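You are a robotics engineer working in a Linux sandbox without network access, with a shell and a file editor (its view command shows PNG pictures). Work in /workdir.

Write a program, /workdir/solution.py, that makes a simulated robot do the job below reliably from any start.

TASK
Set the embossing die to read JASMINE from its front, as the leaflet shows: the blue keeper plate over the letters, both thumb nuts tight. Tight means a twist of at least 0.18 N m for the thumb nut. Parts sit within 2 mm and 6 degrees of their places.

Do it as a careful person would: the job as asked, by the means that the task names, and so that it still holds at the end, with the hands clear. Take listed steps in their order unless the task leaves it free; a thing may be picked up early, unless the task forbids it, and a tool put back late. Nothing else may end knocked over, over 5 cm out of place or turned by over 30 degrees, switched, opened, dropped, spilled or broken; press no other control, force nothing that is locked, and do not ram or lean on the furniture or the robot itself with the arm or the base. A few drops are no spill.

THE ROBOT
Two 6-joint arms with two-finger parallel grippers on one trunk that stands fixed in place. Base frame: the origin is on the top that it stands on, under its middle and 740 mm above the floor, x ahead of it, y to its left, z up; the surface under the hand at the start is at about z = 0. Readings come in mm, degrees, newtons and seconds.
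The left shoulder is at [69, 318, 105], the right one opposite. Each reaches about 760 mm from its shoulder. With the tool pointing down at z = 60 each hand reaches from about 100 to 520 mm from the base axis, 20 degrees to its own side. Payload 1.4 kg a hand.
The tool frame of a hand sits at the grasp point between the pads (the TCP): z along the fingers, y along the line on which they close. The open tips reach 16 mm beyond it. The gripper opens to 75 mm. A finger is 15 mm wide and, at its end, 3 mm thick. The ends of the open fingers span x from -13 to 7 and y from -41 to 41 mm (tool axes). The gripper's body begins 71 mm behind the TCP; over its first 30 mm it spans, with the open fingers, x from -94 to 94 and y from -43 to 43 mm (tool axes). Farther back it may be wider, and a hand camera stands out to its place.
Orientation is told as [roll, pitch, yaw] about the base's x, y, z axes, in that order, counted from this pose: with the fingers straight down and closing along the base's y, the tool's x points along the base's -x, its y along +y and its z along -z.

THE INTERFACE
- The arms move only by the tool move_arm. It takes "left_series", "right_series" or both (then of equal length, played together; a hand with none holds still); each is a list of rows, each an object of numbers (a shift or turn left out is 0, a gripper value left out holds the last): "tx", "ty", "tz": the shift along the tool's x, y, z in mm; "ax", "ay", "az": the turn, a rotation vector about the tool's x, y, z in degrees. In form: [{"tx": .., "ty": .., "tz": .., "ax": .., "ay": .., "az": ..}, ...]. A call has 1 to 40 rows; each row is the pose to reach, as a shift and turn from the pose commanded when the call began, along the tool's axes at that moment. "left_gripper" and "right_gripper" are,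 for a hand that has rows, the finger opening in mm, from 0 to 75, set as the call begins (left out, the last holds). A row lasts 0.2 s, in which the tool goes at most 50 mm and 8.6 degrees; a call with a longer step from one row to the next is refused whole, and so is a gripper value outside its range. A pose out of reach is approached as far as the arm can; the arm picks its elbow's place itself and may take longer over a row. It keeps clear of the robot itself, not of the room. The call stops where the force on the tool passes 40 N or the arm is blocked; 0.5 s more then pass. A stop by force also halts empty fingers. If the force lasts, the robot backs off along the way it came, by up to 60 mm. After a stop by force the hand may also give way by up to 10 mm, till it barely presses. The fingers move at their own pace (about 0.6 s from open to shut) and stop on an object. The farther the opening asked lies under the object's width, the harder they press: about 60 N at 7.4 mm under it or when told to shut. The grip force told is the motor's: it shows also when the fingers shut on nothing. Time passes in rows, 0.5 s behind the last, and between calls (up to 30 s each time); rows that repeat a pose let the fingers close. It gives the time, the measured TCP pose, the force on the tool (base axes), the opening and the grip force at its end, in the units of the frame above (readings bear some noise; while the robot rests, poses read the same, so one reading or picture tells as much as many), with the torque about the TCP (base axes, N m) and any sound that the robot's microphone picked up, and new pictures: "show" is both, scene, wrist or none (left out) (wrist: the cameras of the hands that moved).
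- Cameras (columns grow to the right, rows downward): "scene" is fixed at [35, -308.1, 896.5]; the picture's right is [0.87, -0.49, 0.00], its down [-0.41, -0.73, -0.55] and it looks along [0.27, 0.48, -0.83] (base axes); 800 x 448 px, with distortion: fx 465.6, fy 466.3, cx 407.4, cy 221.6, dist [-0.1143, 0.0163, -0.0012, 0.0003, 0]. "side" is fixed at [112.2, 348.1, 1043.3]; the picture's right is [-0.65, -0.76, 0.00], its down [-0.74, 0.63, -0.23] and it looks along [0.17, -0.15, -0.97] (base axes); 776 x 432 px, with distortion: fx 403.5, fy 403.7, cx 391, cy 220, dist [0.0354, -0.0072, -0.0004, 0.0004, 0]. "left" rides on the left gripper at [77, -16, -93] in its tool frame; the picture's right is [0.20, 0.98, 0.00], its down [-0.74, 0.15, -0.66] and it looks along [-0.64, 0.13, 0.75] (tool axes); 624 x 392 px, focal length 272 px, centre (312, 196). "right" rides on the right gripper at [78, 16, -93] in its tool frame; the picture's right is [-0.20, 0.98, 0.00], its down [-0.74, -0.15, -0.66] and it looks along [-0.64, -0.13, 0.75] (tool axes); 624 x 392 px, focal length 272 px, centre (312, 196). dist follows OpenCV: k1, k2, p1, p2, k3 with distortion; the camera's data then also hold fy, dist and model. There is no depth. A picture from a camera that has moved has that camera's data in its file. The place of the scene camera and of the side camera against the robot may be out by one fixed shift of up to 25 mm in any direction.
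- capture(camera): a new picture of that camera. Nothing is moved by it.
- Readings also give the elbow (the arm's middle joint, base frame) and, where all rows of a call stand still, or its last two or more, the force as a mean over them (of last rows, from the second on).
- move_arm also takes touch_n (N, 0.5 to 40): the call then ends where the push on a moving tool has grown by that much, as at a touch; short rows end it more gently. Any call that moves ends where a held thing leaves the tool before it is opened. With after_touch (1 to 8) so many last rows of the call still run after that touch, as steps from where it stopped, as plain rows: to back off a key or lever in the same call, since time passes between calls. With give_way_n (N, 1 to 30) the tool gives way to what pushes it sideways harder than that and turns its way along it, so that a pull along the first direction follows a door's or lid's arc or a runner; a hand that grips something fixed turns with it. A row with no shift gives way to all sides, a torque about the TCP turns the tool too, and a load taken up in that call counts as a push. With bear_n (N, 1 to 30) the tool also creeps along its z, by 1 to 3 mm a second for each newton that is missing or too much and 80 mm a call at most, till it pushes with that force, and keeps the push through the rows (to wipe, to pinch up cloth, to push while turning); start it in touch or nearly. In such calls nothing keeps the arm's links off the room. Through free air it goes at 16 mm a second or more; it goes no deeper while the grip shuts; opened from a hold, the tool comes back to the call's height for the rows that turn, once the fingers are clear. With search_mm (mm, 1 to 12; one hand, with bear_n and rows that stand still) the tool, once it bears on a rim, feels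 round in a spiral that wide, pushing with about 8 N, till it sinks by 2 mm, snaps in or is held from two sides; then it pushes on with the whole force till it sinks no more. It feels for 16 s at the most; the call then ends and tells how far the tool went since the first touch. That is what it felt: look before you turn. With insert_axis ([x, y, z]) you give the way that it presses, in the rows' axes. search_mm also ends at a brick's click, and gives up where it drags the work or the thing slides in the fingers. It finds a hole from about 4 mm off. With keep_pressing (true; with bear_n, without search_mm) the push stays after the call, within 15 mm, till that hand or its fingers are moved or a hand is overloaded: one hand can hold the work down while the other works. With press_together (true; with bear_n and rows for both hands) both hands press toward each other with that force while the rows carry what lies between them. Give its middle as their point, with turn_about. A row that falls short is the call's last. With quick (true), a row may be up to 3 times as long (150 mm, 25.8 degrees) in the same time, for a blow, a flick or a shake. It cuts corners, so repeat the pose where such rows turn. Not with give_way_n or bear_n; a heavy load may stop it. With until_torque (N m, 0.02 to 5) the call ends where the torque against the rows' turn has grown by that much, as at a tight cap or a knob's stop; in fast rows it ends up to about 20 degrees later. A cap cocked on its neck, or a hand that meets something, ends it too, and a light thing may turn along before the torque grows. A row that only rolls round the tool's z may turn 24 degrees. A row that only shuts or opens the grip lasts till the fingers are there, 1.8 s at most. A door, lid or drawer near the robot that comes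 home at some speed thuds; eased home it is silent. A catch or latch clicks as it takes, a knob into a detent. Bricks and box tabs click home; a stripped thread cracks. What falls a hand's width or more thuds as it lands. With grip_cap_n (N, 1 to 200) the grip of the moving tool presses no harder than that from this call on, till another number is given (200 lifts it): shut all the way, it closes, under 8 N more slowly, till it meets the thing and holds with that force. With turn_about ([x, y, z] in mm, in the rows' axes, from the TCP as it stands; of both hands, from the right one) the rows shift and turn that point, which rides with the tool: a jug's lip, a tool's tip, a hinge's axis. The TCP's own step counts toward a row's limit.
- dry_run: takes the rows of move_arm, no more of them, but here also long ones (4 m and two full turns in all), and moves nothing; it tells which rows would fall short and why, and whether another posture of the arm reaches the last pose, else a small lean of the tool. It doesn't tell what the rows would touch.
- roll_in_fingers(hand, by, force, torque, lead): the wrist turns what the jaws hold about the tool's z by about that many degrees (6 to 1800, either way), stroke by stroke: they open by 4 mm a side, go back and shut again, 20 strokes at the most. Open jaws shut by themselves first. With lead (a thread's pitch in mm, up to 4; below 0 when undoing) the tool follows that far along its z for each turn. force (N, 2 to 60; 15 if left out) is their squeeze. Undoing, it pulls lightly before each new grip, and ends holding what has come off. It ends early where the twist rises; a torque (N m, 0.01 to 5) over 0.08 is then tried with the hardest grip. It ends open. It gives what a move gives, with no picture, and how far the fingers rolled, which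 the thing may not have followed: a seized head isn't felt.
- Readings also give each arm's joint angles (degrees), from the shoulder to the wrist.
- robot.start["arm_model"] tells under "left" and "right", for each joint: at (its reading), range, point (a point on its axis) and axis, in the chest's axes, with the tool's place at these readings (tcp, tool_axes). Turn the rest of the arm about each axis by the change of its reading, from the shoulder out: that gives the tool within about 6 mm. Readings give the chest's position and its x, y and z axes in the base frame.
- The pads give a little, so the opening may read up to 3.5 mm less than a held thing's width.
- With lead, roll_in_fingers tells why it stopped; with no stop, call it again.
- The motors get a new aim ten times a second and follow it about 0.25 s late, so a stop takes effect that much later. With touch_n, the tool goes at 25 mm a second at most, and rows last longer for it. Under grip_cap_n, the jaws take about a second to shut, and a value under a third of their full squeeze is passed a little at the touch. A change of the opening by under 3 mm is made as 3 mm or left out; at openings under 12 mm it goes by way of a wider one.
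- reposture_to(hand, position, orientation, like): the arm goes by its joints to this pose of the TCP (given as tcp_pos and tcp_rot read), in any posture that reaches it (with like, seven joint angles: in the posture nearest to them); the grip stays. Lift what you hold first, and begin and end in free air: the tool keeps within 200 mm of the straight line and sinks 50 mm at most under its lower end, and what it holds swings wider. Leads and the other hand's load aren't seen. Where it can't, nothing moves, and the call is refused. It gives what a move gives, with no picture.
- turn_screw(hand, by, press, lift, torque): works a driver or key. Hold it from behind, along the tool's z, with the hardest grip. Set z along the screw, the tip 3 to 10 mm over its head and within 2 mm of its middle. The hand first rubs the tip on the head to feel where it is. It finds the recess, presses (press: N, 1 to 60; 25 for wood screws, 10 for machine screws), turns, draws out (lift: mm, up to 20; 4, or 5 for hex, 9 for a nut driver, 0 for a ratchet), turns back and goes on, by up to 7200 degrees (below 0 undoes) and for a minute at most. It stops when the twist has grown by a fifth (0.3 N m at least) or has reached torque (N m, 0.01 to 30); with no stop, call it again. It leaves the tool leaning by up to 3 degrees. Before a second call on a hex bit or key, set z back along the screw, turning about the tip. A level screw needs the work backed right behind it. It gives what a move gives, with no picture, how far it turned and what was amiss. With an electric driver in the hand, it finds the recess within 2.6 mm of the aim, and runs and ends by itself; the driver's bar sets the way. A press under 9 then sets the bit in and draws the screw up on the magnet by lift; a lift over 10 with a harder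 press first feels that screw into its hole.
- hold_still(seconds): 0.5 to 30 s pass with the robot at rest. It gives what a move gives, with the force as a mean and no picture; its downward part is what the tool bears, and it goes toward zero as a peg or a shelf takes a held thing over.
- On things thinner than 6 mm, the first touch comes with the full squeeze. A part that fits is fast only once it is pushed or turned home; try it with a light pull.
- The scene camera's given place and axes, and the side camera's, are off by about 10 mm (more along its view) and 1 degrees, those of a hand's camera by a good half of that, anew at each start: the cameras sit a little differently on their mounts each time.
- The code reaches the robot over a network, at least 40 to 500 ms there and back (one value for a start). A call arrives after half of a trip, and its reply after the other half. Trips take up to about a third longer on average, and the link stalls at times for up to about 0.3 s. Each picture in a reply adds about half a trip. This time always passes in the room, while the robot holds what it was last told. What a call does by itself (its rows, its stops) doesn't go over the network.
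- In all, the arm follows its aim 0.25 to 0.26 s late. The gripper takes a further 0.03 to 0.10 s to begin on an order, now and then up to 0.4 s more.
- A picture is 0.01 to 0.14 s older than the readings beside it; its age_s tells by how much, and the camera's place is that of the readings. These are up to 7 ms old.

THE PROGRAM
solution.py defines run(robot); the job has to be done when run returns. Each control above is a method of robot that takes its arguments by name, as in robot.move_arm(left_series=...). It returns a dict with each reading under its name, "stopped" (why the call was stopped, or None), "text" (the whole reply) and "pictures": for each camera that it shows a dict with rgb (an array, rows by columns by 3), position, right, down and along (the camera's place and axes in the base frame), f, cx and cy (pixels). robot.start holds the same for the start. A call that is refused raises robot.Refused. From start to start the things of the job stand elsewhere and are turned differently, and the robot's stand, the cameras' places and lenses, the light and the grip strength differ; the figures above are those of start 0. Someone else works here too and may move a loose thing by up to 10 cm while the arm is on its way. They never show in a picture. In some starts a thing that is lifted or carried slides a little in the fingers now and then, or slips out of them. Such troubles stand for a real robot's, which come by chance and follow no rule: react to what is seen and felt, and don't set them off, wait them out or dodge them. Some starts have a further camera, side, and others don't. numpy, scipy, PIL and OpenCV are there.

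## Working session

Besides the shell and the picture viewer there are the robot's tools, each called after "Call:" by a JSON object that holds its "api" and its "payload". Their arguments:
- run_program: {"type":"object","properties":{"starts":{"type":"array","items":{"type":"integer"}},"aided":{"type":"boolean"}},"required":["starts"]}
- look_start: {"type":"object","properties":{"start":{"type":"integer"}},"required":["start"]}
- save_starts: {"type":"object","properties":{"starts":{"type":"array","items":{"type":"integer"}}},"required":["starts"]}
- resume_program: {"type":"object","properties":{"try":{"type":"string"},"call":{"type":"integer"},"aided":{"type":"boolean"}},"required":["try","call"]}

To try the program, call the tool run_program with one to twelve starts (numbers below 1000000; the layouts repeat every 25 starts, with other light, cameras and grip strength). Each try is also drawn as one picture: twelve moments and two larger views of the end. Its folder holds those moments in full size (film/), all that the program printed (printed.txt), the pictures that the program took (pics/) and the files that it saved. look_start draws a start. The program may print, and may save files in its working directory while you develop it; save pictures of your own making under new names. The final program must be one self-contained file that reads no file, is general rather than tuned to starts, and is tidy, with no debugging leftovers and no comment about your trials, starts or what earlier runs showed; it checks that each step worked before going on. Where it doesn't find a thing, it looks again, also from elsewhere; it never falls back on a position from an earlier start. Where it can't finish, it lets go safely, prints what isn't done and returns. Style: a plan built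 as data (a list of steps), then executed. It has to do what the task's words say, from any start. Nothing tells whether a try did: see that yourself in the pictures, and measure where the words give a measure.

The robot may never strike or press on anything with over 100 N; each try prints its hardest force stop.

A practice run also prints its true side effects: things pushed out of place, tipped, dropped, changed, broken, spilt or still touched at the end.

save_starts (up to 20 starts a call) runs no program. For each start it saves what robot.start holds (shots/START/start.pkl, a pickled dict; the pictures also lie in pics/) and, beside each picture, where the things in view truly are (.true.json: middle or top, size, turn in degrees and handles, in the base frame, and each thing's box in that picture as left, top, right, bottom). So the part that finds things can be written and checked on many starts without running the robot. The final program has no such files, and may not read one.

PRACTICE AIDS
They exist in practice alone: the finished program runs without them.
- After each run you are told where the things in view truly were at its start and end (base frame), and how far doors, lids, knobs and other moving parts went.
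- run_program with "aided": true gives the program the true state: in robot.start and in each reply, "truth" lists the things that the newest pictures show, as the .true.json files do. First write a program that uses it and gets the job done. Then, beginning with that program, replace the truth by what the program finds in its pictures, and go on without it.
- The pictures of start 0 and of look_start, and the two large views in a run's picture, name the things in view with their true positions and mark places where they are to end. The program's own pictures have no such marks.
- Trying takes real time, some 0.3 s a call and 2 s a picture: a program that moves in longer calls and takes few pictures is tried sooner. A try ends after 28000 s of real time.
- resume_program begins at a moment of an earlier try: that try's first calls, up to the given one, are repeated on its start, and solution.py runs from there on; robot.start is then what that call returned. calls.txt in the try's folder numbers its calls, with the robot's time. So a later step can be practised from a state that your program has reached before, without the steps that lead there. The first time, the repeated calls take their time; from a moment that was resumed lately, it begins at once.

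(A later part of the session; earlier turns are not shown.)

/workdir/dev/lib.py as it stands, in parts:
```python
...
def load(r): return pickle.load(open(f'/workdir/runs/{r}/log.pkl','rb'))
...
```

```bash
cd /workdir; cat src/80_job*
```

```text
# ---------------------------------------------------------------- choosing a hand and a grasp

DETOUR = 7.0  # a single grasp that costs more is given up for two


class Move:
    """A hand, its grasp in the part's frame, and the pose that the part is taken to: a seat on the die or a spot."""

    def __init__(self, cost, hand, grasp, goal, final):
        self.cost, self.hand, self.grasp, self.goal, self.final = cost, hand, grasp, goal, final


def wide_opening(thing, grasp):
    if thing.toppled:
        return 11 + np.ptp(corners_of(SOLIDS[thing.kind]), axis=0) @ grasp[:3, 1] ** 2
    return RIM_OPENING if by_rim(grasp) else min(75.0, WIDTHS[thing.kind] + 19 + 8 * (thing.kind == "plate"))


def taking_costs(hand, thing, tools, own):
    """A nut that seems just beyond reach is worth a closer look."""
    opening, tools = wide_opening(thing, tools[0]), thing.pose @ tools
    short = by_rim(tools) & (hand.leeway(hand.aim(tools)) <= 2) & (thing.kind == "nut")
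    tools = np.where(short[:, None, None], above(tools, 0), tools)
    return own + 10 * short + hand.doubt / 2 + awkwardness(hand, tools, opening, [thing])


def putting_costs(bench, hand, thing, seats, tools):
    """A hand that tilts much has its camera low, where it judges distance badly."""
    return (awkwardness(hand, bench.die.pose @ seats[:, None] @ tools, WIDTHS[thing.kind], [thing], 50)
            + hand.doubt / 2 + np.minimum(np.maximum(tilt_of(tools) - 26, 0) / 7, 2.5) ** 2 * (thing.kind != "nut"))


def direct_move(bench, thing, seats):
    """The best move that takes a part to one of its seats in one grasp."""
    tools, own = grasps(thing.kind)
    moves = []
    for hand in bench.hands:
        costs = taking_costs(hand, thing, tools, own) + putting_costs(bench, hand, thing, seats, tools)
        seat, k = np.unravel_index(np.argmin(costs), costs.shape)
        cost = np.inf if thing.fallen else costs[seat, k] + 0.2 * hand.parked
        moves.append(Move(cost, hand, tools[k], seats[seat], True))
    return min(moves, key=lambda move: move.cost)


def first_grasps(bench, thing):
    """The ways [(cost, hand, grasp, attitude)] to take a part and hold it over a spot so that it can be let go."""
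    if thing.toppled:
        sets = list(toppled_grasps(thing, floor_at(bench.things, thing.middle)))
    else:
        sets = [grasps(thing.kind), fetching_grasps(thing.kind)]
    holder = [[(0, hand, inverse(hand.hold))] for hand in bench.hands if hand.load is thing]
    ways = []
    for options in holder or [cheapest(zip(taking_costs(hand, thing, *kinds), itertools.repeat(hand), kinds[0]))
                              for hand in bench.hands for kinds in sets]:
        for cost, hand, grasp in options:
            finger_under = pose(12.5 * UP * (thing.kind == "plate") * by_rim(grasp))
            ways += [(cost + more, hand, grasp, attitude) for attitude, more in
                     (righting_attitudes(thing.kind, grasp) if thing.toppled else [(finger_under, 0)])]
    return cheapest(ways, 40)


def cheapest(options, count=10):
    return sorted((option for option in options if np.isfinite(option[0])), key=lambda option: option[0])[:count]


def head_away(hand, poses):
    """A part on its side is easiest to stand up when its head points at the arm."""
    outward = poses[:, :2, 3] - hand.base[:2]
    return 3 * (poses[:, :2, 2] * outward).sum(1) / np.linalg.norm(outward, axis=1)


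def stopover_move(bench, thing, seats, roughly=False, avoided=()):
    """The best move to a spot on the bench from where a second grasp takes the part to its seat.
    Roughly, only its cost is wanted."""
    tools, own = grasps(thing.kind)
    firsts = first_grasps(bench, thing)
    seconds = [(*option, pose()) for hand in bench.hands for option in cheapest(
        zip(own + putting_costs(bench, hand, thing, seats, tools).min(0), itertools.repeat(hand), tools))]
    if not firsts or not seconds:
        raise Trouble(f"the {thing} is out of reach" if seconds else f"the place of the {thing} is out of reach")
    if roughly:
        return Move(sum(min(option[0] for option in options) for options in (firsts, seconds)) + 3, None, None, None, False)

    def costs(options, spots, checked):
        return np.array([cost + head_away(hand, spots @ attitude) + awkwardness(
            hand, spots @ attitude @ grasp, wide_opening(thing, grasp) if checked else None, [thing], 45, 12)
                         for cost, hand, grasp, attitude in options])

    spots = bench.free_spots(thing)
    for other in avoided:
        spots = spots[np.linalg.norm(spots[:, :3, 3] - other.pose[:3, 3], axis=1) > 330]
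    detours = np.linalg.norm(spots[:, :3, 3] - thing.pose[:3, 3], axis=1) / 400
    hopes = costs(firsts, spots, False).min(0) + costs(seconds, spots, False).min(0) + detours
    order = np.argsort(hopes)[:np.isfinite(hopes).sum()]
    for start in range(0, len(order), 150):
        some = order[start:start + 150]
        first = costs(firsts, spots[some], True)
        total = first.min(0) + costs(seconds, spots[some], True).min(0) + detours[some]
        if np.isfinite(total.min()):
            _, hand, grasp, attitude = firsts[np.argmin(first[:, np.argmin(total)])]
            return Move(total.min(), hand, grasp, spots[some[np.argmin(total)]] @ attitude, False)
    raise Trouble(f"there is no room to set the {thing} down")


def choose_move(bench, thing, seats, roughly=False):
    moves = [direct_move(bench, thing, seats)]
    if moves[0].cost > DETOUR:
        with contextlib.suppress(*[Trouble] * bool(np.isfinite(moves[0].cost))):
            moves.append(stopover_move(bench, thing, seats, roughly))
    return min(moves, key=lambda move: move.cost)


def pocket_seat(k):
    return flat(POCKETS[k], 0, -POCKET_DEPTH)


def seats_of(bench, thing):
    """The poses, in the die's frame, that a part may end in."""
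    if thing.kind == "block":
        return pocket_seat(WORD.index(thing.letter))[None]
    if thing.kind == "plate":
        return flat(0, 0, 0, np.array([0, 180]))
    taken = [nut.seat[0, 3] for nut in bench.all("nut") if nut.seat is not None]
    return flat(next(x for x in STUDS if x not in taken), 0, PLATE_TOP, np.arange(0, 360, 15))


def letter_order(bench):
    """The word's blocks, beginning at the end that leaves the fingers more room in the tray and on the die."""
    def cost(blocks):
        total, poses = 0, [block.pose for block in blocks]
        for block in blocks:
            try:
                total += choose_move(bench, block, seats_of(bench, block), roughly=True).cost
            except Trouble:
                total += 100
            block.pose = bench.die.pose @ seats_of(bench, block)[0]
        for block, where in zip(blocks, poses):
            block.pose = where
        return total
    blocks = [bench.block(letter) for letter in WORD]
    return min((blocks, blocks[::-1]), key=cost)


# ---------------------------------------------------------------- handling the parts

# Heights above its seat at which a part first meets the die, and at which it is home or safely on its way.
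ENTRY = {"block": 10.0, "plate": 26.5, "nut": 18.5}
HOME = {"block": 0.0, "plate": 0.0, "nut": 9.0}
RUB = 1.5
# Where to try, along and across the camera's line of sight.
TRIES = [(0, 0), (1.5, 0), (-1.5, 0), (0, 1.2), (0, -1.2), (3, 0), (-3, 0), (1.5, 1.2), (-1.5, -1.2), (1.5, -1.2),
         (-1.5, 1.2), (4.5, 0), (-4.5, 0)]


def lowest(hand, tool):
    """The height of the held part's lowest point at a pose of the tool."""
    balls = hand.load.balls()
    return (apply(tool @ hand.hold, balls[:, :3])[:, 2] - balls[:, 3]).min() + 3


def well_held(hand):
    if hand.load.toppled:
        return 10 < hand.width < 33
    kind, hold = hand.load.kind, inverse(hand.hold)
    across = 16.0 if kind == "block" and abs(hold[0, 1]) > 0.7 else WIDTHS[kind]
    return abs(hand.width - ({"plate": 8.0, "nut": 11.7}[kind] if by_rim(hold) else across) + 0.5) < 3


def check_grip(hand):
    if not well_held(hand):
        raise Trouble(f"the {hand.load} is not held as it should be")


def see_held(hand):
    """Check on the part in the fingers, and note it if it has slid; gives the view."""
    view = hand.look()
    check_grip(hand)
    shape, turn = hand.load.shape(held=True), np.kron(np.eye(2), hand.tool[:3, :3])

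    def refit(guess, spread, reaches):
        prior = turn @ np.diag(np.array(spread) ** -2.0) @ turn.T
        return fit([view], shape, hand.tool @ guess, prior, reaches, noise=1.5)

    found = refit(hand.hold, (0.6, 0.3, 0.6, 0.3, 1, 0.3), (4, 3, 2))
    if hand.load.kind == "plate":
        found = max((refit(hand.hold @ pose((x, 0, 0)), (2, 0.3, 0.6, 0.3, 1, 0.3), (4, 3, 2))
                     for x in (0, -5, 5, -10, 10)), key=Fit.merit)
    middle = pose(TIP - (0, 0, 5))
    slid = max((refit(middle @ nudge(np.array([x, 0, z, 0, pitch, 0])) @ inverse(middle) @ hand.hold,
                      (2, 0.3, 2, 0.3, 6, 0.3), (8, 6, 5, 3.5, 2.5, 2))
                for x, z, pitch in ((0, 0, 0), (-4, 0, 0), (4, 0, 0), (0, 4, 0), (0, 0, -10), (0, 0, 10))), key=Fit.merit)
    if slid.share > max(found.share + 0.2, 0.5) and slid.count > 1.5 * found.count:
        found = slid
    if found.share > 0.35:
        hand.hold = inverse(hand.tool) @ found.pose
    hand.load.pose = hand.tool @ hand.hold
    return view


def let_go(hand, where, opening):
    hand.load.pose, hand.load = where, None
    hand.grip(opening)


def withdraw(hand, tool):
    """Take the open fingers away from a part that stands on its own."""
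    if by_rim(tool):
        hand.glide(shifted(tool, 2 * UP), 5)
        hand.glide(above(tool, 2), 3)
    hand.glide(hand.eased(above(tool, 40)), 8)


def sight(bench, thing, move):
    """Bring the open hand above a part; gives the part's pose as seen from there, or None."""
    hand, tool, opening = move.hand, thing.pose @ move.grasp, wide_opening(thing, move.grasp)
    height = 35 + 2.5 * max(0, tilt_of(tool) - 28) * (not by_rim(tool))
    for more in (0, 25):
        camera = above(tool, height + more) @ hand.mount
        _, down, along = apply(inverse(camera), thing.middle)
        camera = camera @ pose(axes=rot((max(0, np.degrees(np.arctan2(-down, along)) - 22), 0, 0)))
        hand.travel(hand.eased(camera @ inverse(hand.mount), 60), opening=75 if thing.toppled else opening)
        where = bench.spot(hand, hand.look(), thing, thing.pose[:3, 3], 20, 9)
        if where is not None:
            return where
    return None


def close_in(bench, thing, move, where):
    """Bring the open fingers down beside a part, or before its rim; gives its pose as seen from there, or None."""
    hand = move.hand
    for stage in range(2):
        tool = above(where @ move.grasp, 1.5 * by_rim(where @ move.grasp))
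        if stage and norm(gap(hand.tool, tool)[:3]) < 2:
            break
        if not stage and (thing.toppled or norm(gap(hand.tool, tool)[:2]) > 4):
            hand.glide(hand.eased(shifted(tool, 33 * UP)), 6, opening=wide_opening(thing, move.grasp))
        hand.glide(tool, 6)
        hand.settle(tool, 1.0, 1.2, 2)
        where = bench.see_again(hand, thing, where) if hand.tool[2, 3] < tool[2, 3] + 8 else None
        if where is None:
            hand.rise(35)
            break
    return where


def take(bench, thing, move):
    """Pick a part up. Gives False, with the part's place corrected or put in doubt, if it has to be planned anew."""
    hand, grasp, expected, toppled = move.hand, move.grasp, thing.pose, thing.toppled
    where = sight(bench, thing, move)
    if where is not None:
        if thing.toppled != toppled or norm(gap(expected, thing.pose)) > 12 or np.isinf(awkwardness(hand, thing.pose @ grasp, None, lift=25)):
            return False
        where = close_in(bench, thing, move, where)
    if where is None:
        bench.find_again(thing)
        return False
    tool = where @ grasp
    for share in (0.4, -0.06) if by_rim(tool) else ():
        hand.glide(hand.eased(shifted(tool, (above(tool, 0) - tool)[:3, 3] * share), 9), 2, press=2)
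    hand.grip(0)
    hand.load, hand.hold, hand.source = thing, between_pads(inverse(hand.tool) @ where, thing.kind), where
    if not well_held(hand):
        let_go(hand, thing.pose, wide_opening(thing, grasp))
        withdraw(hand, tool)
        thing.margin = 1
        return False
    hand.glide(hand.eased(above(tool, 40 + max(0, where[2, 3] - lowest(hand, tool)))), 6)
    check_grip(hand)
    return True


def set_down(hand, move):
    """Put the held part on a spot of the bench."""
    thing = hand.load
    tool = move.goal @ (move.grasp if by_rim(hand.tool) else inverse(hand.hold))
    touching = shifted(tool, max(0, -lowest(hand, tool)) * UP)
    hand.travel(hand.eased(shifted(touching, 35 * UP)))
    check_grip(hand)
    hand.glide(touching, 4, press=2)
    let_go(hand, move.goal if thing.toppled else levelled(move.goal, 0), RIM_OPENING if by_rim(tool) else hand.width + 12)
    thing.margin, thing.fallen = 1, thing.toppled
    withdraw(hand, tool)


def sink(hand, tool):
    """Go down toward a pose with a tremor."""
    turns = np.arange(8)[:, None]
    way = shifted(tool, np.maximum(0, 1 - (turns + 1) / 5) * (hand.tool[2, 3] - tool[2, 3]) * UP)
    hand.drive(np.vstack([hand.aim(way) + TREMOR * (-1) ** turns, hand.aim(tool)]))


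def rub(hand, tool, radius, sway):
    """Bear down lightly at a pose with a tremor, circling round it and swaying about the vertical."""
    turns = np.arange(16)[:, None]
    angles = turns * np.pi / 8
    steps = np.c_[radius * np.cos(angles), radius * np.sin(angles), np.zeros((16, 3)), sway * np.sin(2 * angles)]
    hand.drive(np.vstack([hand.aim(moved(tool, steps)) + TREMOR * (-1) ** turns, hand.aim(tool)]), press=RUB)


def work_in(hand, tool, kind):
    """Work the held part down toward a pose of the tool; gives whether it got home."""
    radii, stuck, height = [1.5, 3], False, hand.tool[2, 3] - tool[2, 3]
    while height > HOME[kind] + 1.5 and (radii or not stuck):
        if stuck:
            rub(hand, shifted(tool, height * UP), radii.pop(0), 1.0 * (kind == "plate"))
        else:
            sink(hand, shifted(tool, max(min(height, ENTRY[kind]) - 5, HOME[kind] - 2.5) * UP))
        before, height = height, hand.tool[2, 3] - tool[2, 3]
        stuck = height > min(before, ENTRY[kind]) - 2.5
        if not stuck:
            tool, radii = pose(np.r_[hand.tool[:2, 3], tool[2, 3]], tool[:3, :3]), [1, 2, 3, 2, 3]
    return height < HOME[kind] + 3


def insert(bench, move):
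    """Bring the held part onto its seat on the die, and let go of it there."""
    hand, seat = move.hand, move.goal
    thing, die = hand.load, bench.die.pose
    entry = ENTRY[thing.kind]

    def target(height, aside=(0, 0)):
        tool = die @ seat @ inverse(hand.hold)
        return shifted(tool, rot(yaw_of(tool) * UP) @ (*aside, height))

    hand.travel(hand.eased(target(entry + 22)))
    die = bench.see_die(hand, see_held(hand))
    for aside in TRIES:
        hand.glide(target(entry + 5, aside), 5)
        for _ in range(2):
            hand.settle(target(entry + 5, aside), 0.7, 2, 2)
            die = bench.see_die(hand, see_held(hand))
            if norm(gap(hand.tool, target(0, aside))[:2]) < 1.2:
                break
        if work_in(hand, target(0, aside), thing.kind):
            check_grip(hand)
            thing.seat, thing.fallen = seat, False
            let_go(hand, bench.die.pose @ seat, WIDTHS[thing.kind] + 9)
            return hand.rise(45)
        hand.glide(target(entry + 12), 5)
    raise Trouble(f"the {thing} does not go onto its seat")


def bring(bench, thing):
    """Fetch a part and seat it, by way of the bench top where one grasp cannot do both."""
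    for _ in range(9):
        if thing.seat is not None:
            return
        if thing.margin:
            bench.seek(thing)
        move = choose_move(bench, thing, seats_of(bench, thing))
        if take(bench, thing, move):
            if move.final:
                insert(bench, move)
                return
            set_down(move.hand, move)
    raise Trouble(f"the {thing} cannot be picked up")


def check_if_seated(bench, thing):
    """A block or a nut that has slipped right above its seat may have dropped onto it."""
    seat = seats_of(bench, thing)[0]
    place = (bench.die.pose @ seat)[:3, 3]
    if thing.kind == "plate" or norm(place[:2] - thing.pose[:2, 3]) > 14:
        return
    hand, view = bench.look_at(place + 20 * UP, (150, 190, 240))
    if hand:
        where = bench.see_die(hand, view) @ seat
        if bench.reads_as(view, where, thing.letter, [0]) if thing.letter else height_on_stud(view, where) is not None:
            thing.pose, thing.seat, thing.margin, thing.fallen = bench.die.pose @ seat, seat, 0, False


# ---------------------------------------------------------------- screwing a nut down

TIGHT, STROKE_GRIP, STROKE_OPENING = 0.3, 24.0, 42.0


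def stroke_poses(bench, nut):
    """The hand and the tool's poses, in the die's frame, for the longest clockwise stroke round a stud."""
    yaws, options = np.arange(720, 0, -5.0), []
    for hand, tilt in itertools.product(bench.hands, (0, 10, 20, 28, 34, 40, 45)):
        tools = flat(*nut.seat[:3, 3] + UP, yaws) @ nut_pinch(0, tilt)
        joints = hand.aim(bench.die.pose @ tools)
        free = hand.leeway(joints) > 7
        if free.any():
            free[free] = hand.room(joints[free], STROKE_OPENING, ignore=[nut], alone=True) > 2
        runs = [list(run) for good, run in itertools.groupby(range(len(yaws)), free.__getitem__) if good]
        options += [(5 * len(run) - tilt - 20 * hand.doubt, hand, tools[run]) for run in runs if len(run) > 5]
    if not options:
        raise Trouble("no hand can turn the nut")
    return max(options, key=lambda option: option[0])[1:]


def height_on_stud(view, seat):
    """How high a nut stands above this pose; None if there is no nut."""
    found = max((fit([view], nut_shape, shifted(seat, z * UP), (0.4, 0.4, 6, 0.2, 0.2, 0.1), (6, 5, 3.5, 2.5, 2), noise=2.0)
                 for z in (0, 3, 6, 9, 12)), key=Fit.merit)
    return (inverse(seat) @ found.pose)[2, 3] if found.share > 0.4 else None


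def nut_height(bench, hand, nut):
    """The die's pose, and how high the nut stands above its seat."""
    view = hand.look()
    die = bench.see_die(hand, view)
    return die, height_on_stud(view, die @ nut.seat)


def tighten(hand, die, tools):
    """Turn slowly with the hardest grip; gives whether the nut has resisted as a tight one does."""
    hand.follow(np.array([hand.joints, hand.aim(die @ tools[0])]))
    hand.grip(0)
    postures = hand.aim(die @ tools[:9])
    stopped = hand.drive(np.vstack([between(a, b, 2.5)[1:] for a, b in zip(postures, postures[1:])]),
                         may_stop=True, until_torque=TIGHT)
    hand.grip(STROKE_OPENING)
    return bool(stopped) and "torque" in stopped


def screw_down(bench, nut):
    hand, tools = stroke_poses(bench, nut)
    at = len(tools) // 2
    hand.travel(hand.eased(shifted(bench.die.pose @ tools[at], 30 * UP)), opening=STROKE_OPENING)
    die, height = nut_height(bench, hand, nut)
    if height is None:
        nut.seat, nut.margin = None, 1
        raise Trouble("the nut is not on its stud")
    hand.glide(die @ tools[at], 6)
    for stroke in range(4 + 3600 // (5 * len(tools))):
        postures = hand.aim(die @ tools)
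        hand.follow(np.vstack([hand.joints, postures[at::-1]]))
        hand.settle(die @ tools[0], 1.5, 1.5, 1)
        hand.grip(STROKE_GRIP)
        stopped = hand.follow(postures, may_stop=True, until_torque=0.15)
        at = np.argmin(np.abs(postures - hand.joints).sum(1))
        hand.grip(STROKE_OPENING)
        if stopped or stroke % 3 == 2:
            die, height = nut_height(bench, hand, nut)
            if height is not None and height < (2 if stopped else 0.6):
                at = min(at, len(tools) - 9)
                if tighten(hand, die, tools[at:]) and tighten(hand, die, tools[at:]):
                    return hand.rise(40)
    raise Trouble("the nut does not come down tight")
```

```bash
cd /workdir; cat dev/ed.py dev/harness.py; cat dev/t18.py; cat dev/t30.py; cat dev/t48.py; cat dev/t47.py; cat dev/t42.py
```

```text
def sub(f,a,b,c=1):
    f='/workdir/src/'+[n for n in __import__('os').listdir('/workdir/src') if n.startswith(str(f))][0]
    s=open(f).read(); assert a in s,(f,a[:80]); open(f,'w').write(s.replace(a,b,c))
# dev harness: logs, overlays, checkpoints at each step, resume
from dbg import *
import lib,traceback
CFG=dict(stop=None,resume=None)
def wrap_fn(owner,name,after=None,before=None):
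    f=getattr(owner,name)
    def g(*a,**k):
        st=before(*a,**k) if before else None
        r=f(*a,**k)
        if after:after(r,st,*a,**k)
        return r
    setattr(owner,name,g)
LAST=[None]
def _bf(r,st,view,shape,*a,**k):LAST[0]=(r,shape)
wrap_fn(lib,'best_fit',_bf)
def tname(th):return {'block':f'letter {(th.letter or "").lower()} block','plate':'keeper plate','tray':'letter tray'}.get(th.kind)
def tru(th):
    if th.kind=='nut':return [(t['centre'],t['yaw'],t['tilt']) for t in TRUTH.get('nuts',[])]
    t=TRUTH.get(tname(th));return t and (t['centre'],t['yaw'],t['tilt'])
def _sp(r,st,b,h,v,th,near,span,turn=None):
    f=LAST[0];say('spot',h.side[0],th,span,'NONE' if r is None else gap(st,r),f and f'{f[0].share:.2f} {f[0].count}',th.pose[:3,3].round(),round(yaw_of(th.pose)),tru(th) or '')
    overlay('spot_'+th.kind,v,[(f[1],f[0].pose)] if f else [],1.5)
def _sp0(b,h,v,th,*a):LAST[0]=None;return th.pose
wrap_fn(lib.Bench,'spot',_sp,_sp0)
FIT=[]
def _ft(r,st,views,shape,*a,**k):r.shape=shape;FIT.append(r);del FIT[:-14]
wrap_fn(lib,'fit',_ft)
def _sd(r,st,b,h,v):
    f=max(FIT[-6:],key=Fit.merit)
    say('die',h.side[0],'NONE' if r is st else gap(st,r),f'{f.share:.2f} {f.count}');overlay('die',v,[(f.shape,f.pose)]+([(h.load.shape(True),h.tool@h.hold)] if h.load else []),1.5)
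wrap_fn(lib.Bench,'see_die',_sd,lambda b,h,v:b.die.pose)
def _sh(v,st,h):
    say('held',gap(st,h.hold),' '.join(f'{f.share:.1f}/{f.count}' for f in FIT[-7:]),tru(h.load) or '');overlay('held',v,[(h.load.shape(True),h.tool@h.hold)],*((1.5,) if h.load.kind=='plate' else (3,(200,100,440,300))))
wrap_fn(lib,'see_held',_sh,lambda h:h.hold)
wrap_fn(lib,'take',None,lambda b,th,m:say('move',th,m.hand.side,f'cost {m.cost:.1f} tilt {180-lean_of(m.grasp):.0f}','final' if m.final else f'spot {m.goal[:3,3]} {yaw_of(m.goal):.0f} rim {by_rim(m.grasp)}'))
def _sa(r,st,b,h,th,where):
    f=max(FIT[-3 if th.kind=='plate' else -1:],key=Fit.merit)
    say('again','NONE' if r is None else gap(where,r),f'{f.share:.2f} {f.count}');overlay('again',LOOK[0],[(th.shape(),f.pose)],1.5)
LOOK=[None]
wrap_fn(lib.Hand,'look',lambda v,st,h:LOOK.__setitem__(0,v))
wrap_fn(lib.Bench,'see_again',_sa)
wrap_fn(lib,'sink',lambda r,st,h,T:say('sink',gap(T,h.tool),h.force))
wrap_fn(lib,'rub',lambda r,st,h,T,rad,sw:say('rub',rad,gap(T,h.tool),h.force))
wrap_fn(lib,'work_in',lambda r,st,h,T,k:say('work_in',r,gap(T,h.tool)),lambda h,T,k:say('aimed',gap(T,h.tool),round(float(tilt_of(T))),round(yaw_of(T)),h.load,tru(h.load) or ''))
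wrap_fn(lib,'nut_height',lambda r,st,b,h,n:say('nut height',r[1],' '.join(f'{f.share:.2f}' for f in FIT[-5:]),tru(n)))
wrap_fn(lib,'stroke_poses',lambda r,*a:say('strokes',r[0].side,5*len(r[1]),round(180-lean_of(r[1][0]))))
wrap_fn(lib,'find_mount',lambda r,st,v,t:say('mount',round(r[1],2),gap(t,r[0])))
wrap_fn(lib.Bench,'find_front',lambda r,st,b:say('front',r,b.faces))
wrap_fn(lib.Bench,'find_leaflet',lambda r,st,b,m:say('leaflet',[(t.pose[:2,3],round(yaw_of(t.pose))) for t in b.all('leaflet')],tt('leaflet')))
wrap_fn(lib.Bench,'read_tray',lambda r,st,b:say('tray',[(t.letter,*t.pose[:2,3].round().astype(int).tolist(),round(yaw_of(t.pose)),t.margin) for t in b.all('block')]))
def _pl(r,st,h,poses,opening=None,may_stop=False,**o):
    if 'until_torque' in o or (opening in(0,lib.STROKE_GRIP)) or (len(poses)==1 and 'show' not in o):say('play',len(poses),opening,r,'w',h.width,h.reply[h.side+'_grip_force'],h.torque,h.force,extra(h.reply)[:120] if r else '')
wrap_fn(lib.Hand,'play',_pl)
wrap_fn(lib,'read_word',lambda r,st,b:say('word',*r))
VIEWS=[]
wrap_fn(lib.Hand,'look',lambda v,st,h:VIEWS.append((NOW[0],h.side,v.rgb.astype(np.uint8),v.camera,h.mount,h.width)) if CFG.get('views') else None)
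lib.Thing.fallen=False
def _ff(r,st,v,th,others,near,span,hid):
    say('fallen?',th,span,[(round(lean_of(f.pose)),apply(f.pose,lib.MIDDLES[th.kind]*UP).round().tolist(),round(f.share,2),f.count) for f in r],tru(th) or '')
    overlay('fallen_'+th.kind,v,[(lib.block_shape() if th.kind=='block' else th.shape(),f.pose) for f in r],1.5)
    FALL.append((NOW[0],copy.deepcopy((th,others)),near,span,tru(th)));pickle.dump(FALL,open('fall.pkl','wb'))
FALL=[]
wrap_fn(lib,'fit_fallen',_ff)
wrap_fn(lib,'set_down',lambda r,th,h,m:say('set down',th,f'lean {lean_of(m.goal):.0f}',m.goal[:3,3]),lambda h,m:h.load)
def drop_test(b,names,seed):
    rng=np.random.default_rng(seed)
    for name in names:
        th=b.block(name) if len(name)==1 else b.all(name[:-1])[int(name[-1])]
        say('===== drop',name);checkpoint((b,'drop'),'drop'+name)
        try:
            for _ in range(4):
                if th.margin:b.seek(th)
                m=lib.choose_move(b,th,lib.seats_of(b,th))
                if lib.take(b,th,m):break
            h=m.hand;to=(b.die.pose@m.goal if m.final else m.goal)[:3,3]-h.tool[:3,3];to[2]=0
            for _ in range(60):
                T=shifted(h.tool,to/norm(to)*rng.uniform(0,min(norm(to),CFG.get('far',200)))+rng.uniform(0,35)*UP)
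                if th.kind!='plate':T=T@nudge(np.array([0,0,0,rng.uniform(-30,30),rng.uniform(-45,45),0]))
                if h.leeway(h.aim(T))>3 and h.room(h.aim(T))[0]>8:break
            h.travel(T);h.grip(75);h.glide(h.eased(shifted(h.tool,25*UP)));h.grip(0)
            say('dropped at',h.tool[:3,3])
            for k in range(8):
                try:
                    lib.recover(b)
                    if th.margin:b.seek(th)
                    if not th.fallen:say('STANDS',th,tru(th));break
                    m=lib.stopover_move(b,th,lib.seats_of(b,th))
                    if lib.take(b,th,m):lib.set_down(m.hand,m)
                except lib.Trouble as e:say('trouble',e);th.margin=1
            else:say('GAVE UP',th)
        except lib.Trouble as e:say('drop trouble',e);lib.recover(b)
class Stop(BaseException):pass
def _pf(b,step):
    say('=====',step[0]);checkpoint((b,step[0]),step[0].split()[0]+step[0].split()[-1])
    if CFG['stop'] and CFG['stop'] in step[0]:raise Stop
wrap_fn(lib,'perform',None,_pf)
lib.print=lambda *a:(say(*a),'done' in a[0][:4] or print(*a))
def run(robot):
    try:
        if isinstance(CFG['resume'],list):
            CFG.update(min(CFG['resume'],key=lambda c:abs(max(h.reply['t'] for h in restore(robot,c['resume'])[0].hands)-robot.start['t'])))
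        if CFG.get('drops'):
            b,name=restore(robot,CFG['resume']);drop_test(b,CFG['drops'],CFG.get('seed',0));raise Stop
        if CFG['resume']:
            b,name=restore(robot,CFG['resume']);plan=lib.SURVEY+(lib.assembly(b) if not name.startswith('find') else [])
            if name.startswith('set'):plan=[p for p in plan if not(p[0].startswith('set') and p[2].seat is not None)];k=3
            else:k=[p[0] for p in plan].index(name)
            lib.Bench.__init__=lambda s,r:s.__dict__.update(b.__dict__);lib.SURVEY=plan[k:]
            if not name.startswith('find'):lib.assembly=lambda b:[]
            if CFG.get('slipped'):
                h=b.hands[CFG['slipped'][0]=='r'];th=b.block(CFG['slipped'][1])
                for g in b.hands:g.note(robot.start);g.anchored=False
                h.parked=False;h.load=th;h.hold=inverse(lib.grasps('block')[0][4]);lib.recover(b)
        lib.run(Spy(robot))
    except Stop:pass
    except Exception:
        say(traceback.format_exc());print(traceback.format_exc()[-700:])
    finally:
        save()
        if VIEWS:pickle.dump(VIEWS,open('views.pkl','wb'))
import os;os.chdir('/tmp')
from harness import *
L=pickle.load(open('/workdir/dev/layouts.pkl','rb'))
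class R:pass
def bench_for(s):
    r=R();r.start=start(s);b=Bench(r);b.survey();T=L[s]['things'];tray=b.all('tray')[0];leaf=b.all('leaflet')[0];del b.things[1:]
    b.things.append(Thing('die',flat(*L[s]['die'][:2],24,L[s]['die'][2])))
    import lay
    b.views={n:lay.true_view(s,n) for n in b.views}
    for t in T:
        n=t['name'];x,y,_=t['centre'];P=flat(x,y,t['foot_top_z'][0],t['yaw'])
        k={'letter tray':'tray','plate rest':'rest','keeper plate':'plate','thumb nut':'nut','leaflet':'leaflet'}.get(n,'block')
        if k=='leaflet':P=flat(x,y,0,t['yaw'])@pose((0,-25,0))
        b.things.append(Thing(k,P,20*(k=='leaflet'),n[7].upper() if k=='block' else None))
    if not b.all('leaflet'):leaf.margin=20;b.things.append(leaf)
    for h in b.hands:h.doubt=1
    return b
if __name__=='__main__':
  for s in map(int,sys.argv[1:]):
    b=bench_for(s);o=[];t0=time.time()
    def name(th,m):return f"{th.letter or th.kind[:2]}{m.hand.side[0]}{180-lean_of(m.grasp):.0f}:{m.cost:.1f}"+('' if m.final else '@%d,%d>'%tuple(m.goal[:2,3]))
    def do(th):
        seats=seats_of(b,th)
        for _ in range(3):
            try:m=lib.choose_move(b,th,seats)
            except Trouble as e:o.append(f'!!{e}');break
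            o.append(name(th,m))
            if m.final:break
            th.pose=levelled(m.goal,0)
        th.seat=seats[0];th.pose=b.die.pose@th.seat
    order=letter_order(b) if all(b.block(c) for c in WORD) else []
    for _ in range(5):
        th,m=next_fetch(b)
        if th is None:break
        o.append(name(th,m));th.pose=levelled(m.goal,0)
    o.append('|')
    for th in order:do(th)
    do(b.all('plate')[0])
    for _ in range(2):
        n=min((n for n in b.all('nut') if n.seat is None),key=lambda n:direct_move(b,n,seats_of(b,n)).cost)
        do(n);h,T=stroke_poses(b,n);o.append(f'[{h.side[0]}{5*len(T)}/{180-lean_of(T[0]):.0f}]')
    print(s,*o,'%.0fs'%(time.time()-t0),flush=True)
# first moves of the survey on saved starts, with a perfect fake robot
from lib import *
import lib
from multiprocessing import Pool
class Done(BaseException):pass
class Fake:
    class Refused(Exception):pass
    def __init__(s,st):s.start=st;s.r={k:v for k,v in st.items()};s.r.update(stopped=None,text='');s.n=0
    def put(s,h,T):
        s.r=dict(s.r);s.r[h+'_tcp_pos']=T[:3,3];s.r[h+'_tcp_rot']=Rotation.from_matrix(T[:3,:3]@TOOL_DOWN).as_euler('xyz',degrees=True)
    def move_arm(s,**k):
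        s.n+=1
        if k.get('show'):raise Done
        for h in SIDES:
            if h+'_series' in k:
                w=k[h+'_series'][-1];s.put(h,tcp(s.r,h)@nudge(np.array([w[c] for c in('tx','ty','tz','ax','ay','az')])))
        return s.r
    def reposture_to(s,**k):return s.r
    def capture(s,camera):return s.r
def one(n):
    r=Fake(start(n));b=Bench(r);o=''
    try:
        b.survey();o=' '.join(f'{h.side[0]} {h.tool[:3,3].round()} room {h.room(h.joints)[0]:.0f}' for h in b.hands)
        for h in b.hands:h.park()
        b.seek(b.die)
    except Done:return f'{n} ok {r.n} {o}'
    except Trouble as e:return f'{n} FAIL {e} {o}'
if __name__=='__main__':
    S=list(map(int,sys.argv[1:])) or sorted(int(d.split('/')[-1]) for d in glob.glob('/workdir/shots/*'))
    with Pool(3) as p:
        for l in p.imap(one,S):
            if 'FAIL' in l or '-' in ''.join(w[:1] for w in l.split('room ')[1:]) or len(S)<9:print(l,flush=True)
from t47 import *
def segs(c,a,b):
    d=(b-a)[:,None];t=np.clip(((c-a[:,None])*d).sum(-1)/(d*d).sum(-1),0,1);return np.linalg.norm(c-a[:,None]-t[...,None]*d,axis=-1)
def feats2(S):
    out=[]
    for s in SIDES:
        q=np.array([q for t,q in S if t==s]);c,r=balls(s,q);Lk=link_poses(s,q);m=np.array([1,SIDES[s],1])
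        pole=(np.minimum(seg(c,(-5,0,90),(-166,0,548)),seg(c,(-166,0,548),(-166,0,900)))-r-22).min(1)
        foot=(np.linalg.norm(np.maximum(np.stack([np.hypot(c[...,0],c[...,1])-42,c[...,2]-75],-1),0),axis=-1)-r).min(1)
        other=(seg(c,(60,-300,0),(60,-300,105))-r).min(1)
        c,r=c[:,:nh],r[:nh]
        base=(seg(c,(60,300,0),(60,300,105))-r).min(1)
        upper=(segs(c,Lk[1][:,:3,3]*m,Lk[2][:,:3,3]*m)-r).min(1)
        out.append(np.c_[pole,foot,other,base,upper,Lk[-1][:,:3,3]*m,q])
    return np.vstack(out)
F=feats2(FREE);B=feats2(BD);names='pole foot other base upper'.split()
for k,n in enumerate(names):print(n,'free',np.percentile(F[:,k],[0,.1,.5,1,2,5]).round())
thr=np.array([0,0,60,66,50]);ex=B[:,:5]-thr;w=ex.argmin(1)
for k,n in enumerate(names):print(n,(w==k).sum(),np.percentile(B[w==k,k],[10,50,75,90,97,100]).round() if (w==k).any() else '')
for i in np.argsort(-ex.min(1))[:16]:print(names[w[i]],B[i].round())
print(feats2([('left',np.array(q,float)) for q in((140,4,108,67,91,-85),(134,16,93,69,90,-86),(132,20,103,55,92,-93))]+[('right',np.array(q,float)) for q in((38,-4,128,81,89,-2),(39,-24,127,85,89,-3),(-50,-18,108,65,90,0))]).round())
from t43 import *
def seg(c,a,b):
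    a,b=np.array(a,float),np.array(b,float);t=np.clip((c-a)@(b-a)/((b-a)@(b-a)),0,1);return np.linalg.norm(c-a-t[...,None]*(b-a),axis=-1)
nf=2*len(FINGER_BALLS);nh=nf+len(HAND_BALLS)
def feats(S):
    out=[]
    for s in SIDES:
        q=np.array([q for t,q in S if t==s]);c,r=balls(s,q)
        pole=np.minimum(seg(c,(-5,0,90),(-166,0,548)),seg(c,(-166,0,548),(-166,0,900)))-r-22
        foot=np.linalg.norm(np.maximum(np.stack([np.hypot(c[...,0],c[...,1])-42,c[...,2]-75],-1),0),axis=-1)-r
        base=seg(c,(60,300,0),(60,300,105))-r
        G=[slice(0,nf),slice(nf,nf+14),slice(nf+14,nh),slice(nh,None)]
        out.append(np.c_[np.stack([X[:,g].min(1) for X in(pole,foot,base) for g in G],1),q])
    return np.vstack(out)
if __name__=='__main__':
    F=feats(FREE);B=feats(BD);names=[a+b for a in('pole','foot','base') for b in('F','B','C','L')]
    for k,n in enumerate(names):print(n,'free',np.percentile(F[:,k],[0,.1,.5,1,2,5]).round(),'bd',np.percentile(B[:,k],[0,5,10,25,50]).round())
    thr=np.percentile(F[:,:11],0.1,axis=0);ex=B[:,:11]-thr;w=ex.argmin(1)
    print(collections.Counter(names[i] for i in w));print(np.percentile(ex.min(1),[10,50,75,90,95,100]))
    for i in np.argsort(-ex.min(1))[:14]:print(names[w[i]],B[i].round())
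# print calls of a run: python3 t42.py RUN lo hi side
from lib import *
run,lo,hi,side=sys.argv[1],int(sys.argv[2]),int(sys.argv[3]),sys.argv[4]
LOG,STATE=pickle.load(open(f'/workdir/runs/{run}/log.pkl','rb'))
for n,name,kw,res in LOG:
    if lo<=n<=hi and side+'_tcp_pos' in res:
        ex=' | '.join(l for l in res['text'].split('\n') if l and not l.startswith(('left_','right_','chest','t:')))[:int(sys.argv[5]) if len(sys.argv)>5 else 200]
        print(n,round(res['t']),name[:4],{k[-7:]:v for k,v in kw.items() if k not in('position','orientation','like')},np.round(res[side+'_tcp_pos']),np.delete(np.round(res[side+'_joint angles']),2),res[side+'_gripper_width'],ex)
```

```bash
cd /workdir; ls runs | tail -12; cd dev; python3 - <<'E'
import pickle,glob,re,collections
from lib import *
C=collections.Counter();ex={}
for f in sorted(glob.glob('/workdir/runs/04[0-4]*/log.pkl'))+sorted(glob.glob('/workdir/runs/03[5-9]*/log.pkl')):
    LOG,STATE=pickle.load(open(f,'rb'))
    for n,name,kw,res in LOG:
        if 'text' not in res: continue
        for l in res['text'].split('\n'):
            if l and not l.startswith(('left_','right_','chest','t:')):
                k=re.sub(r'-?\d+(\.\d+)?','N',l)[:150];C[k]+=1;ex.setdefault(k,(f.split('/')[3],n,l[:330]))
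for k,c in C.most_common(40):print(c,ex[k])
E
```

```text
040_start47
041_start35
042_start39
043_start52
043_start59
044_start26
044_start41
044_start52
044_start55
044_start58
044_start69
045_start0
4205 ('040_start47', 59, "left joints allow a turn about the tool's z of: [220.0, -20.0]")
2524 ('041_start35', 241, "right joints allow a turn about the tool's z of: [20.0, -20.0]")
246 ('044_start26', 346, "right hand out of reach, approached as far as the arm can: row 3 (row 3: the arm would meet the robot's body; short by 7.0 mm and 5.0 degrees)")
99 ('042_start39', 538, "left hand out of reach, approached as far as the arm can: row 4 (row 4: the arm would meet the robot's body; short by 5.0 mm and 0.0 degrees)")
56 ('041_start35', 257, 'taken')
27 ('044_start41', 312, 'stopped in row 36 (left hand): the torque grew by the amount asked; the commanded pose is now the measured one')
15 ('044_start55', 349, 'stopped in row 9 (right hand): the torque grew by the amount asked; the commanded pose is now the measured one')
14 ('044_start26', 392, 'left hand out of reach, approached as far as the arm can: row 1 (row 1: the arm would meet the other arm; short by 17.0 mm and 3.0 degrees)')
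6 ('044_start26', 107, 'stopped in row 1 (left hand): the held thing left the tool; the commanded pose is now the measured one')
2 ('044_start26', 72, "right hand out of reach, approached as far as the arm can: row 1 (row 1: the arm can't take that pose from this posture; short by 0.0 mm and 3.0 degrees)")
1 ('044_start26', 324, 'stopped in row 9 (right hand): the held thing left the tool; the commanded pose is now the measured one')
1 ('044_start26', 383, 'right hand out of reach, approached as far as the arm can: row 6 (row 6: joint 4 at its end (1 is at the shoulder); short by 6.0 mm and 1.0 degrees)')
```

```bash
cd /workdir/dev; python3 t42.py 044_start26 335 352 right 130 | cut -c1-260; echo; python3 t42.py 044_start26 388 394 left 130| cut -c1-260;  python3 t42.py 044_start26 388 389 right 130| cut -c1-260; echo; python3 t42.py 044_start26 70 74 right 130| cut -c1-260; echo;  python3 t42.py 042_start39 536 541 left 130| cut -c1-260
```

```text
335 849 move {'show': 'wrist'} [366. -83.  19.] [ 22.  24. 104.  49.  44. -87.] 38.1 right joints allow a turn about the tool's z of: [210.0, -30.0]
336 851 move {} [364. -83.  20.] [ 22.  24. 104.  49.  44. -87.] 38.1 right joints allow a turn about the tool's z of: [210.0, -30.0]
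337 854 move {} [363. -82.  20.] [ 22.  24. 105.  49.  45. -87.] 38.1 right joints allow a turn about the tool's z of: [210.0, -30.0]
338 857 move {} [366. -81.  22.] [ 22.  24. 104.  49.  45. -87.] 38.1 right joints allow a turn about the tool's z of: [210.0, -30.0]
339 858 move {'show': 'wrist'} [366. -81.  22.] [ 22.  24. 104.  49.  45. -87.] 38.1 right joints allow a turn about the tool's z of: [210.0, -30.0]
340 859 move {'gripper': 0.0} [366. -82.  22.] [ 22.  24. 104.  49.  45. -87.] 27.3 right joints allow a turn about the tool's z of: [210.0, -30.0]
341 862 move {} [364. -83.  80.] [ 22.  20.  96.  62.  44. -87.] 27.3 right joints allow a turn about the tool's z of: [210.0, -30.0]
342 867 move {} [ 135. -240.   58.] [ 38.  12. 127.  80.  89.  -1.] 27.3 right joints allow a turn about the tool's z of: [100.0, -100.0]
343 869 move {} [ 135. -238.   24.] [ 38.  18. 130.  72.  89.  -1.] 27.3 right joints allow a turn about the tool's z of: [120.0, -120.0]
344 870 move {'gripper': 39.3} [ 137. -236.   18.] [ 38.  18. 130.  70.  89.  -1.] 39.3 right joints allow a turn about the tool's z of: [120.0, -90.0]
345 872 move {} [ 136. -238.   63.] [ 38.  11. 126.  81.  89.  -1.] 39.3 right joints allow a turn about the tool's z of: [100.0, -100.0]
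346 874 move {'gripper': 75.0} [ 134. -241.   80.] [ 39.  -2. 128.  81.  89.  -2.] 75.0 right hand out of reach, approached as far as the arm can: row 3 (row 3: the arm would meet the robot's body; short by 7.0 mm and 
347 874 repo {'hand': 'right'} [ 134. -241.   80.] [ 38.  -2. 128.  81.  89.  -2.] 75.0 
348 875 move {} [ 133. -241.   81.] [ 39.  -4. 128.  81.  89.  -2.] 75.0 right hand out of reach, approached as far as the arm can: row 1 (row 1: the arm would meet the robot's body; short by 4.0 mm and 
349 876 repo {'hand': 'right'} [ 133. -241.   81.] [ 38.  -4. 128.  81.  89.  -2.] 75.0 
350 877 move {'show': 'wrist'} [ 133. -241.   81.] [ 38.  -4. 128.  81.  89.  -2.] 75.0 right joints allow a turn about the tool's z of: [40.0, -40.0]
351 884 move {'gripper': 75.0} [ 133. -241.   81.] [ 38.  -4. 129.  81.  89.  -2.] 75.0 right hand out of reach, approached as far as the arm can: row 2 (row 2: the arm would meet the robot's body; short by 8.0 mm and 
352 885 repo {'hand': 'right'} [ 133. -241.   81.] [ 38.  -4. 129.  81.  89.  -2.] 75.0 

388 925 repo {'hand': 'right'} [ 59. 545. 173.] [-90. -17. 109.  65.  90.   0.] 75.0 
389 926 move {'show': 'wrist'} [ 59. 545. 173.] [-90. -17. 109.  65.  90.   0.] 75.0 right joints allow a turn about the tool's z of: [30.0, -20.0]
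390 930 move {} [ 59. 545. 173.] [-90. -17. 109.  65.  90.   0.] 75.0 right joints allow a turn about the tool's z of: [120.0, -130.0]
391 940 move {'gripper': 75.0} [ 115. -215.  111.] [ 82.  48.  41.  69.  76. -35.] 75.0 left joints allow a turn about the tool's z of: [10.0, 0.0]
392 940 move {'gripper': 75.0} [ 112. -216.  108.] [ 82.  49.  40.  70.  76. -35.] 75.0 left hand out of reach, approached as far as the arm can: row 1 (row 1: the arm would meet the other arm; short by 17.0 mm and 3.0
393 941 repo {'hand': 'left'} [ 113. -216.  109.] [ 82.  48.  40.  69.  76. -35.] 75.0 
394 942 move {} [ 112. -216.  108.] [ 82.  48.  40.  69.  76. -35.] 75.0 left hand out of reach, approached as far as the arm can: row 1 (row 1: the arm would meet the other arm; short by 6.0 mm and 1.0 
388 925 repo {'hand': 'right'} [ 128. -245.  128.] [ 40. -34. 127.  84.  89.  -5.] 75.0 
389 926 move {'show': 'wrist'} [ 128. -245.  128.] [ 40. -34. 127.  84.  89.  -5.] 75.0 right joints allow a turn about the tool's z of: [30.0, -20.0]

70 198 move {} [ 469. -172.   59.] [ -2.  19. 134. -31.  48.  65.] 11.4 right joints allow a turn about the tool's z of: [50.0, -190.0]
71 201 move {} [ 469. -173.   24.] [ -2.  26. 136. -40.  48.  65.] 11.4 right joints allow a turn about the tool's z of: [50.0, -190.0]
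72 202 move {'gripper': 22.0} [ 469. -172.   25.] [ -2.  26. 136. -40.  47.  65.] 22.2 right hand out of reach, approached as far as the arm can: row 1 (row 1: the arm can't take that pose from this posture; short by 
73 203 repo {'hand': 'right'} [ 469. -172.   25.] [ -2.  26. 136. -40.  47.  65.] 22.2 
74 204 move {} [ 470. -173.   24.] [ -2.  26. 135. -38.  48.  65.] 22.2 right joints allow a turn about the tool's z of: [50.0, -190.0]

536 1183 move {} [210. 355.  77.] [-26.  12. 114.  82.  86.   4.] 22.9 left joints allow a turn about the tool's z of: [110.0, -100.0]
537 1187 move {} [200. 357.  61.] [-55. -36. 147.  65.  47. -87.] 22.9 left joints allow a turn about the tool's z of: [20.0, -20.0]
538 1188 move {} [197. 357.  48.] [-55. -35. 150.  63.  47. -87.] 22.9 left hand out of reach, approached as far as the arm can: row 4 (row 4: the arm would meet the robot's body; short by 5.0 mm and 0
539 1189 repo {'hand': 'left'} [197. 357.  48.] [-55. -35. 150.  63.  48. -87.] 22.9 
540 1190 move {'gripper': 34.9} [197. 356.  48.] [-55. -35. 150.  63.  48. -87.] 34.9 left joints allow a turn about the tool's z of: [20.0, 0.0]
541 1191 move {} [198. 356.  65.] [-56. -36. 147.  67.  46. -88.] 34.9 left joints allow a turn about the tool's z of: [20.0, -20.0]
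```

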